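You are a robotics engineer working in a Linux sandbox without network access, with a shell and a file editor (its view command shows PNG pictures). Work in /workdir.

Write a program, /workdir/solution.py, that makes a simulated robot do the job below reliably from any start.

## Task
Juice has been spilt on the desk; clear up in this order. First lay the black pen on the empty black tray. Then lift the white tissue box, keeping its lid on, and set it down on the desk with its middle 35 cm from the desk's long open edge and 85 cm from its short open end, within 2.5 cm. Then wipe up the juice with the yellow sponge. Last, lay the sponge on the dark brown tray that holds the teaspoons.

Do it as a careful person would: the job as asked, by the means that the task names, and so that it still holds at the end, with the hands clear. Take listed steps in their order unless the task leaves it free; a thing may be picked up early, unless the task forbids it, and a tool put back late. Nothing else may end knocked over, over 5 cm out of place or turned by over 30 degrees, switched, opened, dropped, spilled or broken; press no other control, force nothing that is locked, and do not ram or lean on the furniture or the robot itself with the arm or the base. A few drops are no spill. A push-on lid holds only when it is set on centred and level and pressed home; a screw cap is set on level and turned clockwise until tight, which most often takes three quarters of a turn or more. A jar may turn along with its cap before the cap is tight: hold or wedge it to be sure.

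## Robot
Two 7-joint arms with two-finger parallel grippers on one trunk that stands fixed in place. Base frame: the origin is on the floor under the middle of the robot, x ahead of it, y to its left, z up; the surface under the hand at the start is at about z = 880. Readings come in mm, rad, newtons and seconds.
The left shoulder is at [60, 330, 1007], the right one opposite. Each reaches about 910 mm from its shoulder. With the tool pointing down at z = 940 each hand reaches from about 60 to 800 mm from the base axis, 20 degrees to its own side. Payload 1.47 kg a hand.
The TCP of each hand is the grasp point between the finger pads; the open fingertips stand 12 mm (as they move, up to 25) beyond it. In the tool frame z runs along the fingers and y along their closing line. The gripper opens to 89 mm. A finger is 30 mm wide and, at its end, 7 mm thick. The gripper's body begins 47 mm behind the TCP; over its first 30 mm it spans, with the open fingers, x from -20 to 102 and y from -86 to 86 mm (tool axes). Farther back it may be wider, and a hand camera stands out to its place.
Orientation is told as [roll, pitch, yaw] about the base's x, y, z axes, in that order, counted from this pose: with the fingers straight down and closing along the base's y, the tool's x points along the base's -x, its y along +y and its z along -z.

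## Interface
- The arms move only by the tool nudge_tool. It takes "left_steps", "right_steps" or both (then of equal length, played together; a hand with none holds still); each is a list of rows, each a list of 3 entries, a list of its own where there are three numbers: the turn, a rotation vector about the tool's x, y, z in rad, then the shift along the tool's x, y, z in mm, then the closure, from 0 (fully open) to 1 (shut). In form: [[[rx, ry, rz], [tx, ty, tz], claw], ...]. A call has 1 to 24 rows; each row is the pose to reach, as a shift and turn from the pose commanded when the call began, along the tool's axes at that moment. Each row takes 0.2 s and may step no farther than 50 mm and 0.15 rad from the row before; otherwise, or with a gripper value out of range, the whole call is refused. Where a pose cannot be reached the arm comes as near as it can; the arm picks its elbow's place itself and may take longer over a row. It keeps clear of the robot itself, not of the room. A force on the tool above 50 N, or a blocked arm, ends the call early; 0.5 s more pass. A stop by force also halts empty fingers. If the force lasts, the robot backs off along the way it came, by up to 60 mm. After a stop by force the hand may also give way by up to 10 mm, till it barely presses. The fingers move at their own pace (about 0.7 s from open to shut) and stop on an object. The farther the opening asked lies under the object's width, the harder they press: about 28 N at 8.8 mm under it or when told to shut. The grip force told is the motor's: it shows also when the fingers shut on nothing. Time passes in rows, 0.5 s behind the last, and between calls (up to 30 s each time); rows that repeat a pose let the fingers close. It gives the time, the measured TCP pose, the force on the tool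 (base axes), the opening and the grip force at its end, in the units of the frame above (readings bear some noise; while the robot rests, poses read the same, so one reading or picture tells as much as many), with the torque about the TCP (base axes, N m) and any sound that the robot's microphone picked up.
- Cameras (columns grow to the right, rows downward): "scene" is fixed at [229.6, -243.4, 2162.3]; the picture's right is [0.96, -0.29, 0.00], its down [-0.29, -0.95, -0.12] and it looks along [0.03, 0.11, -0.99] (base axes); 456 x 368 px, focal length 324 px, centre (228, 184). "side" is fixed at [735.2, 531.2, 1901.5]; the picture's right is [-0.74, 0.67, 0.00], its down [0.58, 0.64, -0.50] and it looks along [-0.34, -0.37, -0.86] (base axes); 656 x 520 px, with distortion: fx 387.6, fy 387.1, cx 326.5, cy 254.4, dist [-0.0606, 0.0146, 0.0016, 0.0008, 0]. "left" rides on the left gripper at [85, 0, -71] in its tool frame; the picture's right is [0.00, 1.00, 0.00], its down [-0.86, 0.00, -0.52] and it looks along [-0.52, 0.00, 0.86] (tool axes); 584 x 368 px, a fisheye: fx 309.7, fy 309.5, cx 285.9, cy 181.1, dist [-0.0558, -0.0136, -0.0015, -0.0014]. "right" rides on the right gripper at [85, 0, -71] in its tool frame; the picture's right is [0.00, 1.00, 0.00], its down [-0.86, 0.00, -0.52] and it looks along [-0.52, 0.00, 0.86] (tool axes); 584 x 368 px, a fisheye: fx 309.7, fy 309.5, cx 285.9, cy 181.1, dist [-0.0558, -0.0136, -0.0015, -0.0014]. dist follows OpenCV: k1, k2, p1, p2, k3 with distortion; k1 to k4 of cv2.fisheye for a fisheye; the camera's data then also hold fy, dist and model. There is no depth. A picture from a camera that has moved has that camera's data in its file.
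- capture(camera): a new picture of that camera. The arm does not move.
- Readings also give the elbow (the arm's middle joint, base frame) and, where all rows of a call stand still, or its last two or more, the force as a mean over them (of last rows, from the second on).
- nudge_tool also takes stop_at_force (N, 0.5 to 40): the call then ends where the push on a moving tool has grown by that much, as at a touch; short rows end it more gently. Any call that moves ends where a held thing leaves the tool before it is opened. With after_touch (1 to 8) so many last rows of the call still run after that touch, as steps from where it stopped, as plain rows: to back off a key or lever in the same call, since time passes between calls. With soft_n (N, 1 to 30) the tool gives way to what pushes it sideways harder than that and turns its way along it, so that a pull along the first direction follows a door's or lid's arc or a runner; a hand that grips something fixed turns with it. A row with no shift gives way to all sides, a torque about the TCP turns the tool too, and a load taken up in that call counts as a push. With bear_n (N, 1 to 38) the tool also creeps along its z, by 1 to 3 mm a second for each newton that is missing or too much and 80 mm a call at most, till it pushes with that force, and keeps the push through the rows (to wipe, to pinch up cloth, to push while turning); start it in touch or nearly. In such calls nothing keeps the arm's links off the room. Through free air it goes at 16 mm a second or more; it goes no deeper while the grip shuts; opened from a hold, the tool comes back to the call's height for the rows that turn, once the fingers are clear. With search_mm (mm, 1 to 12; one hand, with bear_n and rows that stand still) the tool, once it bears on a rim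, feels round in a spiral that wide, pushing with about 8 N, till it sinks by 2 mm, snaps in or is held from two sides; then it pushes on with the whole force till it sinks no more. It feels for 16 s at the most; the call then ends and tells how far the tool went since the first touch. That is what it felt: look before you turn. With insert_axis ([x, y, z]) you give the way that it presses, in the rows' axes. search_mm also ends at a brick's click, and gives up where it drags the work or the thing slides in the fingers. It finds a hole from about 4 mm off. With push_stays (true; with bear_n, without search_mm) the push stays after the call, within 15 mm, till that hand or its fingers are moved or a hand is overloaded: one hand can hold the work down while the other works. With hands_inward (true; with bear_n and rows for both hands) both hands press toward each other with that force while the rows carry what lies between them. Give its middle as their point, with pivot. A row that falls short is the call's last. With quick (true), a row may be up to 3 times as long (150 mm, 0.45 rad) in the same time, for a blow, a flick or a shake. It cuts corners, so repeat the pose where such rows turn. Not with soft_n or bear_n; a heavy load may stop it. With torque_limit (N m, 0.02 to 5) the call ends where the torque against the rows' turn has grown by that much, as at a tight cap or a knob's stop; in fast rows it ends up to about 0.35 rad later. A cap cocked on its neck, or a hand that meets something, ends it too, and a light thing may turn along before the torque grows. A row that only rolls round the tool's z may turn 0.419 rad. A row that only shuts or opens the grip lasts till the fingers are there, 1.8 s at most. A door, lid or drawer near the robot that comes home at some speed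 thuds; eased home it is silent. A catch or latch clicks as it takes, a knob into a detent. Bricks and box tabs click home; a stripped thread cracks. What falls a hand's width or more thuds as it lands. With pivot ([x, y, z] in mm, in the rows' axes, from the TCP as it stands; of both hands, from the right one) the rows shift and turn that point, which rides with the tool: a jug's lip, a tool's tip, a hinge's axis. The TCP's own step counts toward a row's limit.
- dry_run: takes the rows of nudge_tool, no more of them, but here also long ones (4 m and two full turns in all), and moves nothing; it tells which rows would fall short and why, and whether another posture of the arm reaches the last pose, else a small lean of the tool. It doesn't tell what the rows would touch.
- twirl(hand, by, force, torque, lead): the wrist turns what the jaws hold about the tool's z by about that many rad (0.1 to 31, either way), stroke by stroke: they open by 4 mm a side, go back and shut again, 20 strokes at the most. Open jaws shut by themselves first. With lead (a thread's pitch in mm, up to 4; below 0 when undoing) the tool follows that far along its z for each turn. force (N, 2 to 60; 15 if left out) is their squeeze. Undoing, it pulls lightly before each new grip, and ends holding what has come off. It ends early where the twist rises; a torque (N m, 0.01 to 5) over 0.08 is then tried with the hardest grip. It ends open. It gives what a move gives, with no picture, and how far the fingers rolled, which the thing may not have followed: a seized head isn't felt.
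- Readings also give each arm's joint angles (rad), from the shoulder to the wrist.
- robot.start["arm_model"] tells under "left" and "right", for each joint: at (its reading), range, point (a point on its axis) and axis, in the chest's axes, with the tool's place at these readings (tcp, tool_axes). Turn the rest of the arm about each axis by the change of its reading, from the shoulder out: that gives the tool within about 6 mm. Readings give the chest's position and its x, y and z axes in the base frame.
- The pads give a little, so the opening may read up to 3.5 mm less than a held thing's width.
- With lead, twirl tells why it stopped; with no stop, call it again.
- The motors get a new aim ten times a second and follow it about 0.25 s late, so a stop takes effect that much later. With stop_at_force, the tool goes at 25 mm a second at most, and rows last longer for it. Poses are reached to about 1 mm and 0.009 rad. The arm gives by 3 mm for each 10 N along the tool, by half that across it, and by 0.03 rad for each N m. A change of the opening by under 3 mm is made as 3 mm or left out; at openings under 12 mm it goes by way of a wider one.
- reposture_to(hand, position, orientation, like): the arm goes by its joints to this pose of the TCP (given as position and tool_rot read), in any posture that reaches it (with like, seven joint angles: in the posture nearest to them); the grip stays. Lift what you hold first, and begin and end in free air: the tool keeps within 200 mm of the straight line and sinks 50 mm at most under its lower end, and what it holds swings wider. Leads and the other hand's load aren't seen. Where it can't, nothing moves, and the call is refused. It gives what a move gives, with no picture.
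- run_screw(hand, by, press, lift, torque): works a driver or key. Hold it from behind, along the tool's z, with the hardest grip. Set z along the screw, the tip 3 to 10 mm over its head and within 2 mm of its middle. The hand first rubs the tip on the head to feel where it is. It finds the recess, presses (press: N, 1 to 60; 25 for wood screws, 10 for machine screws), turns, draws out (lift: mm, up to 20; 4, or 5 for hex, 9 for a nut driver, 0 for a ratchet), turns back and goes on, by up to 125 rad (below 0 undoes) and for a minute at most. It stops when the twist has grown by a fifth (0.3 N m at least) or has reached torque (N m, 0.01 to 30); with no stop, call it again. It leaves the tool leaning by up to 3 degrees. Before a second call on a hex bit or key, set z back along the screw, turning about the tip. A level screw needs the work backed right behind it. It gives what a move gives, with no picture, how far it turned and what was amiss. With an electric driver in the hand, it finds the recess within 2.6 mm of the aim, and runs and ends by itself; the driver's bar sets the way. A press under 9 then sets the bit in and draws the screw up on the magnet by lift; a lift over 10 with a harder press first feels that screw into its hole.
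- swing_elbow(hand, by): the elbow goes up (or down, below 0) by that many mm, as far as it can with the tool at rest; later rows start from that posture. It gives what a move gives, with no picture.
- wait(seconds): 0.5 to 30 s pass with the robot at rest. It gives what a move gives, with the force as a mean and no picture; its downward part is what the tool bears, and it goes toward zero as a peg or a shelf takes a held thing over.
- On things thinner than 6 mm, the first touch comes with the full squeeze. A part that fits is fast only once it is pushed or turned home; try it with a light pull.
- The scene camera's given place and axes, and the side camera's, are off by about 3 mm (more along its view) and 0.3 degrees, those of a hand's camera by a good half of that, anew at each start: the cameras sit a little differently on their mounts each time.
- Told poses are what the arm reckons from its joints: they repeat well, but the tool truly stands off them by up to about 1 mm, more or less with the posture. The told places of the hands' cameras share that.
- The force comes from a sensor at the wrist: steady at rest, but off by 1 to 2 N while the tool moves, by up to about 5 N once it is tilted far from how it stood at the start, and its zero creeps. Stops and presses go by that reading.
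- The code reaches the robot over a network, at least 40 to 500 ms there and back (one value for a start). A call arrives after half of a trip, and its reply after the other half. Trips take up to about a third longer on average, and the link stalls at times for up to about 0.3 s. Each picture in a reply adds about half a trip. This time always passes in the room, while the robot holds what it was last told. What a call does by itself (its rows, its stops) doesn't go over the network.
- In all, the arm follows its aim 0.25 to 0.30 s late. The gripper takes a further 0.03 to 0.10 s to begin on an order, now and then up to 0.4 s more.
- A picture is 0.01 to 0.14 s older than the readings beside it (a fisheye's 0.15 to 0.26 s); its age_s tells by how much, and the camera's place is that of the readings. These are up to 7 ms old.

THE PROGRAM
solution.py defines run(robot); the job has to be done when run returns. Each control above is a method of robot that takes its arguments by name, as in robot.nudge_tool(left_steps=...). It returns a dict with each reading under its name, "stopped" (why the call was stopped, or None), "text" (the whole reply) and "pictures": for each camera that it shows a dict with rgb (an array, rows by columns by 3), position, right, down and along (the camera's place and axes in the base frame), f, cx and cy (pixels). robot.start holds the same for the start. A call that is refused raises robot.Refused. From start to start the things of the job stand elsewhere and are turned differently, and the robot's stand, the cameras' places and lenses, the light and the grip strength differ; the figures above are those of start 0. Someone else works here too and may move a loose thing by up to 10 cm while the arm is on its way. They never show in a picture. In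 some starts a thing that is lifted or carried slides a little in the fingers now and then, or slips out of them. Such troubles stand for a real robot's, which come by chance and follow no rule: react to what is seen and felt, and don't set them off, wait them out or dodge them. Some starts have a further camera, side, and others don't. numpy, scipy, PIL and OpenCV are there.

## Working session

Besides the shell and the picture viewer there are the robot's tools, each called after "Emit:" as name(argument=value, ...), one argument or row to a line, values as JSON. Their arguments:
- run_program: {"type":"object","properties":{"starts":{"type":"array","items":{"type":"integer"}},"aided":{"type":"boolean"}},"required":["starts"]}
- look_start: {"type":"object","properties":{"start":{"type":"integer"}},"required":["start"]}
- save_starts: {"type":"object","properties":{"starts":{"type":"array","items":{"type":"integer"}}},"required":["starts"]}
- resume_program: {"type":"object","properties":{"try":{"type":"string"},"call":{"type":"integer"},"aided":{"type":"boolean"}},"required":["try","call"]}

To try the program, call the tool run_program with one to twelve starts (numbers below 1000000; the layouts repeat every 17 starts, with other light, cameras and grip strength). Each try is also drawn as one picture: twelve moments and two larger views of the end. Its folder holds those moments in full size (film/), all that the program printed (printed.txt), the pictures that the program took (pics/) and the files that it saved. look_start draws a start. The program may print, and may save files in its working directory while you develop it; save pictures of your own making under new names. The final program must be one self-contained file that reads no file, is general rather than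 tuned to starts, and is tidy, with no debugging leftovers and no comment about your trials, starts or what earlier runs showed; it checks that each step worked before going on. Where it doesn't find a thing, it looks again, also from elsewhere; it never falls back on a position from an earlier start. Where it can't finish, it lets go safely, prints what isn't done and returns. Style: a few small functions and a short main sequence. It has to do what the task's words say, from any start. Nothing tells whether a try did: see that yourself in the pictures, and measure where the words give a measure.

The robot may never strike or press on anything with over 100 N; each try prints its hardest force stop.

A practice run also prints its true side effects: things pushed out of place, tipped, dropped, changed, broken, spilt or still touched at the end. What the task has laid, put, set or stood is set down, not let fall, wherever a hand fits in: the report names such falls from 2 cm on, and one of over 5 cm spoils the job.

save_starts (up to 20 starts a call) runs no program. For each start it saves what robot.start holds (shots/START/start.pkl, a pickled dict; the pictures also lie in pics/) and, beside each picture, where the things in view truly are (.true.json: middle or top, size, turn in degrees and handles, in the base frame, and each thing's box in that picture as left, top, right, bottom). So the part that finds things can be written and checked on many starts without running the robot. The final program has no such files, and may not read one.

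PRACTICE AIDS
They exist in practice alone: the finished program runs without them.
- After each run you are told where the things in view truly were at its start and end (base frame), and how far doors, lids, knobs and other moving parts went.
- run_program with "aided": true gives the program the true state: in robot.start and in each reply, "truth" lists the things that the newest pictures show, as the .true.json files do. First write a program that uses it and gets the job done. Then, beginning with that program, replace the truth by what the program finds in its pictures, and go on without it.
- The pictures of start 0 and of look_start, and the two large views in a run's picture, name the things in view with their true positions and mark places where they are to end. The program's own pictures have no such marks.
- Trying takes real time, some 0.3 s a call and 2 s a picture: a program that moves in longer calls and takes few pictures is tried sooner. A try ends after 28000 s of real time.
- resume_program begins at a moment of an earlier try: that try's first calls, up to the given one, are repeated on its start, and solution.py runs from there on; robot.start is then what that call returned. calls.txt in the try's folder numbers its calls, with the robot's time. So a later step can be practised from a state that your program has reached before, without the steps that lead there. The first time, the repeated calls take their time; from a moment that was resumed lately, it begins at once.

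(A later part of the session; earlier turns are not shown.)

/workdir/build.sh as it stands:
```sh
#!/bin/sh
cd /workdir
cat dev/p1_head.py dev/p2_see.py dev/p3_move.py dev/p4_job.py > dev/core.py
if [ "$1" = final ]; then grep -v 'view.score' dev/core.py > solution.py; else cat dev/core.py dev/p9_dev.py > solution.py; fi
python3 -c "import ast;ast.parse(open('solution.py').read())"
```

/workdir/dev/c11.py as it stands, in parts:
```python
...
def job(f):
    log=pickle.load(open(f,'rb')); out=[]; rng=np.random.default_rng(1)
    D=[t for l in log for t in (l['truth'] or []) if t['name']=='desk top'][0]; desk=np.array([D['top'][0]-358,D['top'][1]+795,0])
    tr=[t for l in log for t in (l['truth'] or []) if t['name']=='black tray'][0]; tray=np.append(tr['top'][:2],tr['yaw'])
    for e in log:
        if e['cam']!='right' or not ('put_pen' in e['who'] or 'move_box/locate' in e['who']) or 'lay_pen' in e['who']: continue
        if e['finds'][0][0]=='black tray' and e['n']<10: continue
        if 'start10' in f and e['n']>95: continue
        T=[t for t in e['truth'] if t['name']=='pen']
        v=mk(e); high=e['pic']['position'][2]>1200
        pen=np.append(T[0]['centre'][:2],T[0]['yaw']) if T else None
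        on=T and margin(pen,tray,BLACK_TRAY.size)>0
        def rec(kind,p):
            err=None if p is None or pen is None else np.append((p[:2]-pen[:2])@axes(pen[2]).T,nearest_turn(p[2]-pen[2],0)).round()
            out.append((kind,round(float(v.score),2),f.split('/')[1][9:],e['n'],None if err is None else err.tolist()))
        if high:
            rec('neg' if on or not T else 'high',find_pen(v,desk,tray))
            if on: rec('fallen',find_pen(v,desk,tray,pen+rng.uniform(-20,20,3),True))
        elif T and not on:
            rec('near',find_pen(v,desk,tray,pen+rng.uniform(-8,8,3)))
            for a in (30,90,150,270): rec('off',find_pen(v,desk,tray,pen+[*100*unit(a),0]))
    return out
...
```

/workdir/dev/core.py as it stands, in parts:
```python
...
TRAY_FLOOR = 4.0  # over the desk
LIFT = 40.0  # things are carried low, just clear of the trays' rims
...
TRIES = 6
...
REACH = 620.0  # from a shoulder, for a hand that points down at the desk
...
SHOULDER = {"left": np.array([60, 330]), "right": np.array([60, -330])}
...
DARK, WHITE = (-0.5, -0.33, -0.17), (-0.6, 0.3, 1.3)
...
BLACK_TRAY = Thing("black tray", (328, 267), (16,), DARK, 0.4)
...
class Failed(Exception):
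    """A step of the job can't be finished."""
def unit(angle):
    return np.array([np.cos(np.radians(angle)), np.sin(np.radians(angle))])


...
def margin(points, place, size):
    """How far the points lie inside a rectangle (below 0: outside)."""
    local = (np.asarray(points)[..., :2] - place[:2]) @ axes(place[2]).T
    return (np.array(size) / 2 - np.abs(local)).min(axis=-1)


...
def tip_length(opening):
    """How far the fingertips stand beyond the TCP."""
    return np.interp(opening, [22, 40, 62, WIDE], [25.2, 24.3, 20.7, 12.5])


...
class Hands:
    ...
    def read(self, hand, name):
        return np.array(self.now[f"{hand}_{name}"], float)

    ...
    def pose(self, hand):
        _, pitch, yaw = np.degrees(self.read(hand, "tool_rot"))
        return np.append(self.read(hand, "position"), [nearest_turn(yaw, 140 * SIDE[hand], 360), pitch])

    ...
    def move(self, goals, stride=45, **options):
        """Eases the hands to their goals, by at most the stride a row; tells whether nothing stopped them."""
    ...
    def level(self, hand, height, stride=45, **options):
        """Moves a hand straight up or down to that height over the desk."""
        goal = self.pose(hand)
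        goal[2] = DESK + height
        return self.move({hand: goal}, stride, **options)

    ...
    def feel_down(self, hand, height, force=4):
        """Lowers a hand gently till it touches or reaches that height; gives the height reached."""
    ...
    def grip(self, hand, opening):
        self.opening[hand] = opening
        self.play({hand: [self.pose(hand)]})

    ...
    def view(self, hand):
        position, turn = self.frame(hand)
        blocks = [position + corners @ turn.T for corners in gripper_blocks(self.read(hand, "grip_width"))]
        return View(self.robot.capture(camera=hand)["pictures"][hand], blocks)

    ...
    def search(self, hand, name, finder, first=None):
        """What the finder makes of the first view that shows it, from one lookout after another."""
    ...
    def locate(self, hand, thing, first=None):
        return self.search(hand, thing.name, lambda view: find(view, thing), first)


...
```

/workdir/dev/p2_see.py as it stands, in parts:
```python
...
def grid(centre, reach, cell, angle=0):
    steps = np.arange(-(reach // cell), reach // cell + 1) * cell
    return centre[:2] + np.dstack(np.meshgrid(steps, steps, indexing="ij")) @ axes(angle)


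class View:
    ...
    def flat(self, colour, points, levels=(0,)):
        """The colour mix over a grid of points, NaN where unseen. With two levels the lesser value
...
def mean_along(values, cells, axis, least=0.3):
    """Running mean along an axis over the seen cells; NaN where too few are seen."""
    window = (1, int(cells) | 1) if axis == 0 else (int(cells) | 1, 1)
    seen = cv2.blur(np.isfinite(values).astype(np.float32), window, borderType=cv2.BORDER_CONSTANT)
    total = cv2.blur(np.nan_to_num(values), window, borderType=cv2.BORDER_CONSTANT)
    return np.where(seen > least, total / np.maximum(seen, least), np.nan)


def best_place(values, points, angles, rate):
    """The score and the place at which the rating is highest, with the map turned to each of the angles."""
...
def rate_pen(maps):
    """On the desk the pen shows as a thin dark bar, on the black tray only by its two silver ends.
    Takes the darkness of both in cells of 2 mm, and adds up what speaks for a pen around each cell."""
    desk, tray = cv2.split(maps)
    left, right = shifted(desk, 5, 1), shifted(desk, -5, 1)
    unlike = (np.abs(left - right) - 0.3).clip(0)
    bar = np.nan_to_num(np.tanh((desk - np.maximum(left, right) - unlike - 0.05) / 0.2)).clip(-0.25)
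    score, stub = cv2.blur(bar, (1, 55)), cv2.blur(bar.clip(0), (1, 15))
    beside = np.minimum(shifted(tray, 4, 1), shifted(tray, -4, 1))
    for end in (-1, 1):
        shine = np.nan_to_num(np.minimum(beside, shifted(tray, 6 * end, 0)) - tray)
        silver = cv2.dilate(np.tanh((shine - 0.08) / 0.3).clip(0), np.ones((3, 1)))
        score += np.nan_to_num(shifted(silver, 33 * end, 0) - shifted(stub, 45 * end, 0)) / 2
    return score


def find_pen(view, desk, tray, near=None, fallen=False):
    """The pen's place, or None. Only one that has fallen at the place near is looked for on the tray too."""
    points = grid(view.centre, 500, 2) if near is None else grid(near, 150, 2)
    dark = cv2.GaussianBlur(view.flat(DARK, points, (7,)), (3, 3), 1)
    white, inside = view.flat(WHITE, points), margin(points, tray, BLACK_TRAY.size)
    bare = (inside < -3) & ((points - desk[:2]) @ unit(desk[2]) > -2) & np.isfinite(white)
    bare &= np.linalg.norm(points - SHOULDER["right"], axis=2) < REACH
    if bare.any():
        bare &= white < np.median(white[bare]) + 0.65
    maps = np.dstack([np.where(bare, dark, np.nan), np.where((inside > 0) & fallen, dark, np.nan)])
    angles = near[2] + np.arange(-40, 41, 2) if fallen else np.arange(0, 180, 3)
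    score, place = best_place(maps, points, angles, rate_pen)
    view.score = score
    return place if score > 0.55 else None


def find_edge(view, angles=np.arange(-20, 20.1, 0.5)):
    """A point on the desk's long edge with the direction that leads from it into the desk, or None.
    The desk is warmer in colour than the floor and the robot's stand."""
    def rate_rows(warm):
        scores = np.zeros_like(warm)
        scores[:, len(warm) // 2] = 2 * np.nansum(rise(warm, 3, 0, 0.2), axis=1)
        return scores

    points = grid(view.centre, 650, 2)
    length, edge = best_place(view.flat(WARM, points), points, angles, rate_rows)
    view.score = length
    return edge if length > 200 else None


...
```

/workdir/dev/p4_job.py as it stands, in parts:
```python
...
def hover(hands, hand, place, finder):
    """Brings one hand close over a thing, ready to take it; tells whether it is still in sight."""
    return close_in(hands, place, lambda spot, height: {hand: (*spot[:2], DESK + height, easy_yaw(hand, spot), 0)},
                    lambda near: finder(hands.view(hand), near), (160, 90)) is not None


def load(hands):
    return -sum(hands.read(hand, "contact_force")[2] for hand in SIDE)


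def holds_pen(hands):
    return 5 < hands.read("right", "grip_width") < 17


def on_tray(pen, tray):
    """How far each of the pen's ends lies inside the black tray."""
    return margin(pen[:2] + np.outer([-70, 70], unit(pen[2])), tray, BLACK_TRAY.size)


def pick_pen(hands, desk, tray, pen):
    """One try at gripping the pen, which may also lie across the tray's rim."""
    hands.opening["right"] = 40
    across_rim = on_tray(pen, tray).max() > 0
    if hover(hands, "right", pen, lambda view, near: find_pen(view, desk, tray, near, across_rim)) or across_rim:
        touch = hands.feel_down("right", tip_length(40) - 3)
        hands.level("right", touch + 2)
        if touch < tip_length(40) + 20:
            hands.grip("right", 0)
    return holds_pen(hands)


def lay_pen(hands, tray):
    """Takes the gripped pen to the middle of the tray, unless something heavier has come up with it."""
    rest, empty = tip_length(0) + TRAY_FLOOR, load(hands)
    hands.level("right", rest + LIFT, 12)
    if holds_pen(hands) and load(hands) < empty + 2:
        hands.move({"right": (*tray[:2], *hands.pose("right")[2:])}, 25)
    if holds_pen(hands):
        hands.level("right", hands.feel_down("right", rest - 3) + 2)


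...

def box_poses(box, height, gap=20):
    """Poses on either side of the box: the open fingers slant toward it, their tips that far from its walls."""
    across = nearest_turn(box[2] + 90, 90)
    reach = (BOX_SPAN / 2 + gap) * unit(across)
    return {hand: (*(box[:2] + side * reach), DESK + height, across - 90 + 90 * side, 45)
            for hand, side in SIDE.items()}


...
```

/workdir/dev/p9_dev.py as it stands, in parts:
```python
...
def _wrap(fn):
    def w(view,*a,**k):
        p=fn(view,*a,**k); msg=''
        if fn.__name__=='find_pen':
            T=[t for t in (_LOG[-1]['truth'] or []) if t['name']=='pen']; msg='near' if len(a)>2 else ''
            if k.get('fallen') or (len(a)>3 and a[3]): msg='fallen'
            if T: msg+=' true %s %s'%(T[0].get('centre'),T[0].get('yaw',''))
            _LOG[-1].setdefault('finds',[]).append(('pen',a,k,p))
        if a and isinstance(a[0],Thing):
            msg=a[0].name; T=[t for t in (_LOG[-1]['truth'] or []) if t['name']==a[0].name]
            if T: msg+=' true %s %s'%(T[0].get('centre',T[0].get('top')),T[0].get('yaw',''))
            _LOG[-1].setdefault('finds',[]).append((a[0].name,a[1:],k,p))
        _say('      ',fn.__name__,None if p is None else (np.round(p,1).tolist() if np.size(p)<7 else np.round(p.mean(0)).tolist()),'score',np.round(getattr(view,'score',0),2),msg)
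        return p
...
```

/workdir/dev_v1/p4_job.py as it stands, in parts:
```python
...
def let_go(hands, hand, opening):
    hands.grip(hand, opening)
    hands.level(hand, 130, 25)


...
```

```bash
cd /workdir && python3 - <<'EOF'
p='dev/p2_see.py'; s=open(p).read()
s=s.replace("""    bar = np.nan_to_num(np.tanh((desk - np.maximum(left, right) - unlike - 0.05) / 0.2)).clip(-0.25)
    score, stub = cv2.blur(bar, (1, 55)), cv2.blur(bar.clip(0), (1, 15))
""","""    bar = 1.4 * np.nan_to_num(np.tanh((desk - np.maximum(left, right) - unlike - 0.1) / 0.3)).clip(-0.25)
    score, stub = mean_along(bar, 55, 0, 0.95), mean_along(bar.clip(0), 15, 0)
""")
s=s.replace("""    score, place = best_place(maps, points, angles, rate_pen)
    view.score = score
""","""    score, place = best_place(maps, points, angles, rate_pen)
    view.score = score
""")
open(p,'w').write(s)
p='dev/p4_job.py'; s=open(p).read()
old=s[s.index('def pick_pen'):s.index('def lay_pen')]
new='''def pick_pen(hands, desk, tray, pen):
    """One try at gripping the pen, which may also lie across the tray's rim."""
    def follow(view, near):
        """From close by, the hand's shadow can lengthen the pen, so small shifts along it don't count."""
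        seen = find_pen(view, desk, tray, near, across_rim)
        if seen is not None and np.linalg.norm(seen[:2] - near[:2]) < 30:
            seen[:2] += (near - seen)[:2] @ unit(seen[2]) * unit(seen[2])
        return seen

    across_rim = on_tray(pen, tray).max() > 0
    hands.opening["right"] = 40
    if hover(hands, "right", pen, follow) or across_rim:
        touch = hands.feel_down("right", tip_length(40) - 3)
        hands.level("right", touch + 2)
        if touch < tip_length(40) + 20:
            hands.grip("right", 0)
    return holds_pen(hands)


'''
s=s.replace(old,new); open(p,'w').write(s)
EOF
./build.sh; sed -i "s/for a in (30,90,150,270)/for a in (30,150)/; s/if 'start10' in f/if '010_start10' in f/" dev/c11.py; time python3 dev/c11.py | cut -c1-900
```

```text
high 33 [(0.76, '12', 20, [-3.0, -0.0, 1.0]), (0.76, '12', 21, [-3.0, -0.0, 1.0]), (0.78, '0', 4, [-7.0, 0.0, -1.0]), (0.84, '3', 4, [-4.0, 2.0, -2.0]), (0.97, '1', 16, [-3.0, 4.0, -2.0])]
   maxerr [8. 7. 2.]
near 63 [(0.69, '9', 11, [1.0, -3.0, 1.0]), (0.7, '10', 13, [-3.0, -4.0, 5.0]), (0.71, '10', 15, [-3.0, -4.0, 2.0]), (0.78, '9', 13, [-4.0, -3.0, -2.0]), (0.79, '10', 13, [11.0, -3.0, 2.0])]
   maxerr [46.  8.  5.]
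fallen 42 [(0.47, '1', 35, None), (0.48, '10', 33, None), (0.48, '10', 73, None), (0.48, '10', 77, None), (0.49, '6', 35, None)]
   maxerr [17. 14.  2.]
neg 42 [(0.2, '5', 22, None), (0.18, '10', 59, None), (0.17, '13', 38, None), (0.16, '2', 22, None), (0.16, '11', 27, None)]
off 126 [(0.61, '9', 11, [1.0, -2.0, 1.0]), (0.67, '10', 15, [-3.0, -2.0, -1.0]), (0.68, '9', 11, [39.0, -2.0, 4.0]), (0.7, '10', 13, [-6.0, -5.0, 8.0]), (0.75, '10', 13, [19.0, -2.0, 5.0])]
   maxerr [45.  8.  8.]
[('off', 0.88, '6', 8, [27.0, -0.0, 3.0]), ('off', 0.68, '9', 11, [39.0, -2.0, 4.0]), ('off', 0.95, '12', 23, [21.0, 1.0, -2.0]), ('off', 0.95, '12', 31, [33.0, -2.0, -2.0]), ('off', 1.01, '12', 31, [29.0, -2.0, 1.0]), ('off', 0.91, '12', 33, [45.0, -2.0, -2.0]), ('off', 0.93, '12', 33, [36.0, -2.0, -2.0])]
real	1m44.419s
user	2m39.737s
sys	0m2.722s
```

```bash
cd /workdir && sed -i 's/bar = 1.4 \* np.nan_to_num/bar = 1.7 * np.nan_to_num/' dev/p2_see.py && ./build.sh && python3 dev/c13.py 011_start10 15,17 2>/dev/null
```

```text
15 [ 363.50461882 -255.43549687    6.        ] 0.84181273
17 [ 343.51559005 -254.06381524    0.        ] 0.9223901
```

View /workdir/pics/c13.png

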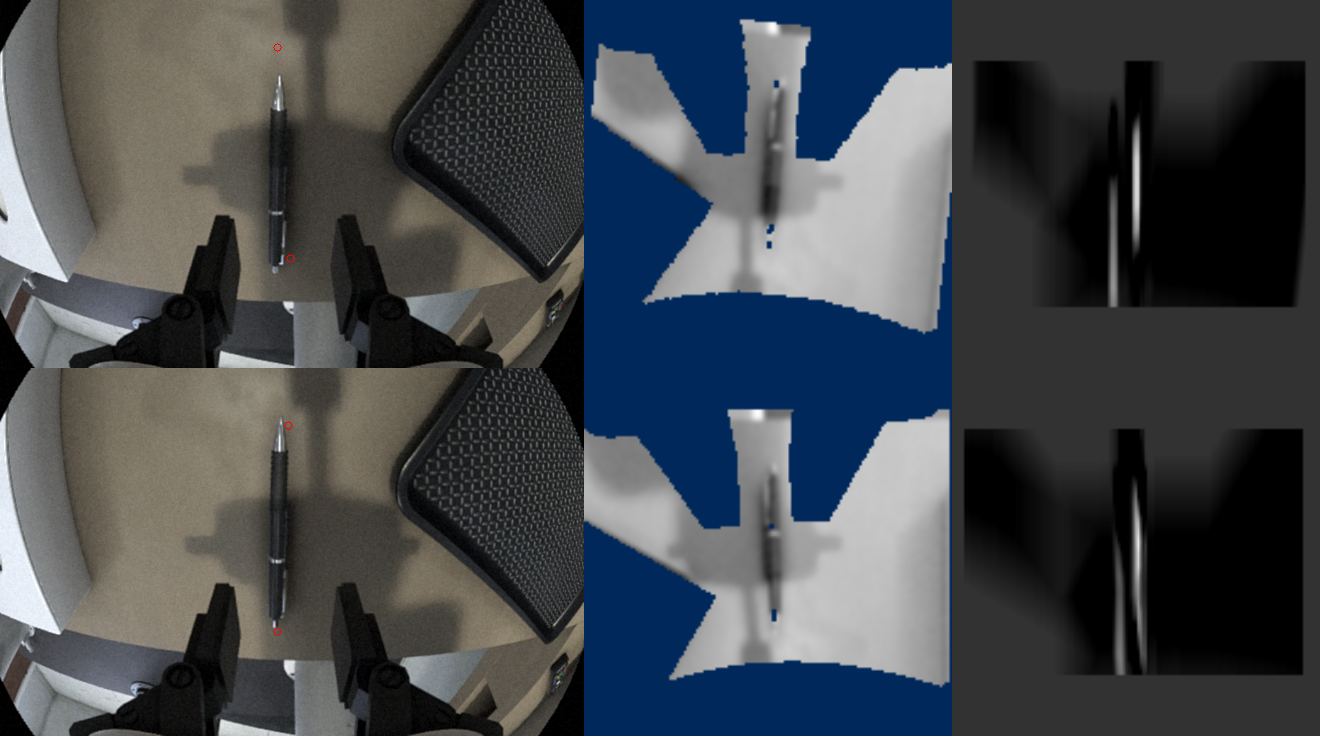

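```bash
cd /workdir && python3 - <<'EOF'
p='dev/p2_see.py'; s=open(p).read()
old=s[s.index('def find_pen(view'):s.index('def find_edge')]
new='''def find_pen(view, desk, tray, near=None, slack=11):
    """The pen's place on the desk, or None. Within the slack round the place near, the tray is searched too."""
    points = grid(view.centre, 500, 2) if near is None else grid(near, 110 + slack, 2)
    dark = cv2.GaussianBlur(view.flat(DARK, points, (7,)), (3, 3), 1)
    white, inside = view.flat(WHITE, points), margin(points, tray, BLACK_TRAY.size)
    bare = (inside < -3) & ((points - desk[:2]) @ unit(desk[2]) > -2) & np.isfinite(white)
    if near is None:
        bare &= white < np.median(white[bare]) + 0.65
        bare &= np.linalg.norm(points - SHOULDER["right"], axis=2) < REACH
        floor, angles, allowed = False, np.arange(0, 180, 3), True
    else:
        floor, angles = inside > 0, near[2] + 2 * np.arange(-(slack // 4), slack // 4 + 1)
        allowed = np.linalg.norm(points - near[:2], axis=2) < slack
    maps = np.dstack([np.where(bare, dark, np.nan), np.where(floor, dark, np.nan)])
    score, place = best_place(maps, points, angles, lambda aligned: rate_pen(aligned) * allowed)
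    view.score = score
    return place if score > 0.55 else None


'''
s=s.replace(old,new); open(p,'w').write(s)
p='dev/p4_job.py'; s=open(p).read()
old=s[s.index('def pick_pen'):s.index('def box_poses')]
new='''def pick_pen(hands):
    """Feels down to what the pen lies on and shuts the fingers just above it; tells whether they hold the pen."""
    touch = hands.feel_down("right", tip_length(40) - 3)
    hands.level("right", touch + 2)
    if touch < tip_length(40) + 20:
        hands.grip("right", 0)
    return holds_pen(hands)


def lay_pen(hands, tray):
    """Takes the gripped pen to the middle of the tray, unless something heavier has come up with it."""
    rest, empty = tip_length(0) + TRAY_FLOOR, load(hands)
    hands.level("right", rest + LIFT, 12)
    if holds_pen(hands) and load(hands) < empty + 2:
        hands.move({"right": (*tray[:2], *hands.pose("right")[2:])}, 25)
    if holds_pen(hands):
        hands.level("right", hands.feel_down("right", rest - 3) + 2)


def seek_pen(hands, desk, tray, lost):
    """Looks for the pen on the desk, and first round the place where it left the fingers, if it did."""
    def finder(view):
        pen = None if lost is None else find_pen(view, desk, tray, lost, 80)
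        return find_pen(view, desk, tray) if pen is None else pen

    return hands.search("right", "pen", finder, None if lost is None else (*lost[:2], -90))


def put_pen_on_tray(hands, desk):
    tray, lost = hands.locate("right", BLACK_TRAY), None
    for attempt in range(TRIES):
        pen = seek_pen(hands, desk, tray, lost)
        if on_tray(pen, tray) > 5:
            return
        hands.opening["right"] = 40
        in_sight = hover(hands, "right", pen, lambda view, near: find_pen(view, desk, tray, near))
        if (in_sight or attempt > 1) and pick_pen(hands):
            lay_pen(hands, tray)
            lost = hands.pose("right")[[0, 1, 3]]
        laid = holds_pen(hands)
        hands.let_go("right", 35)
        tray = hands.locate("right", BLACK_TRAY)
        if laid and on_tray(lost, tray) > 30:
            return
    raise Failed("the pen couldn't be brought to the tray")


'''
s=s.replace(old,new)
s=s.replace('''    """How far each of the pen's ends lies inside the black tray."""
    return margin(pen[:2] + np.outer([-70, 70], unit(pen[2])), tray, BLACK_TRAY.size)''','''    """How far both of the pen's ends lie inside the black tray."""
    return margin(pen[:2] + np.outer([-70, 70], unit(pen[2])), tray, BLACK_TRAY.size).min()''')
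open(p,'w').write(s)
p='dev/p9_dev.py'; s=open(p).read()
s=s.replace("if k.get('fallen') or (len(a)>3 and a[3]): msg='fallen'","if len(a)>3: msg='fallen'")
open(p,'w').write(s)
p='dev/c11.py'; s=open(p).read()
s=s.replace("pen+rng.uniform(-20,20,3),True","pen+rng.uniform(-20,20,3),80").replace("pen+rng.uniform(-8,8,3)","pen+rng.uniform(-6,6,3)*[1,1,.5]").replace("'off'","'offneg'")
open(p,'w').write(s)
EOF
./build.sh; time python3 dev/c11.py | cut -c1-700
```

```text
high 33 [(0.93, '12', 20, [-3.0, -0.0, 1.0]), (0.93, '12', 21, [-3.0, -0.0, 1.0]), (0.95, '0', 4, [-7.0, 0.0, -1.0]), (1.03, '3', 4, [-4.0, 2.0, -2.0]), (1.17, '1', 16, [-3.0, 4.0, -2.0])]
   maxerr [8. 7. 2.]
near 63 [(0.64, '15', 11, [-3.0, 5.0, -0.0]), (0.83, '10', 13, [-5.0, -2.0, -0.0]), (0.85, '9', 11, [-0.0, -3.0, -0.0]), (0.86, '10', 15, [-2.0, -3.0, 2.0]), (0.92, '9', 13, [-2.0, -2.0, -0.0])]
   maxerr [11.  9.  4.]
fallen 42 [(0.48, '10', 33, None), (0.48, '10', 73, None), (0.48, '10', 77, None), (0.49, '1', 35, None), (0.49, '6', 35, None)]
   maxerr [17. 14.  2.]
neg 42 [(0.25, '5', 22, None), (0.21, '10', 59, None), (0.2, '2', 22, None), (0.2, '13', 38, None), (0.2, '11', 28, None)]
offneg 126 [(0.21, '8', 6, None), (0.2, '14', 11, None), (0.16, '5', 6, None), (0.14, '7', 8, None), (0.13, '14', 10, None)]
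[]
real	1m9.379s
user	1m57.724s
sys	0m2.137s
```

```bash
cd /workdir && sed -i 's/near=None, slack=11/near=None, slack=16/' dev/p2_see.py && ./build.sh && echo ok
```

```text
ok
```

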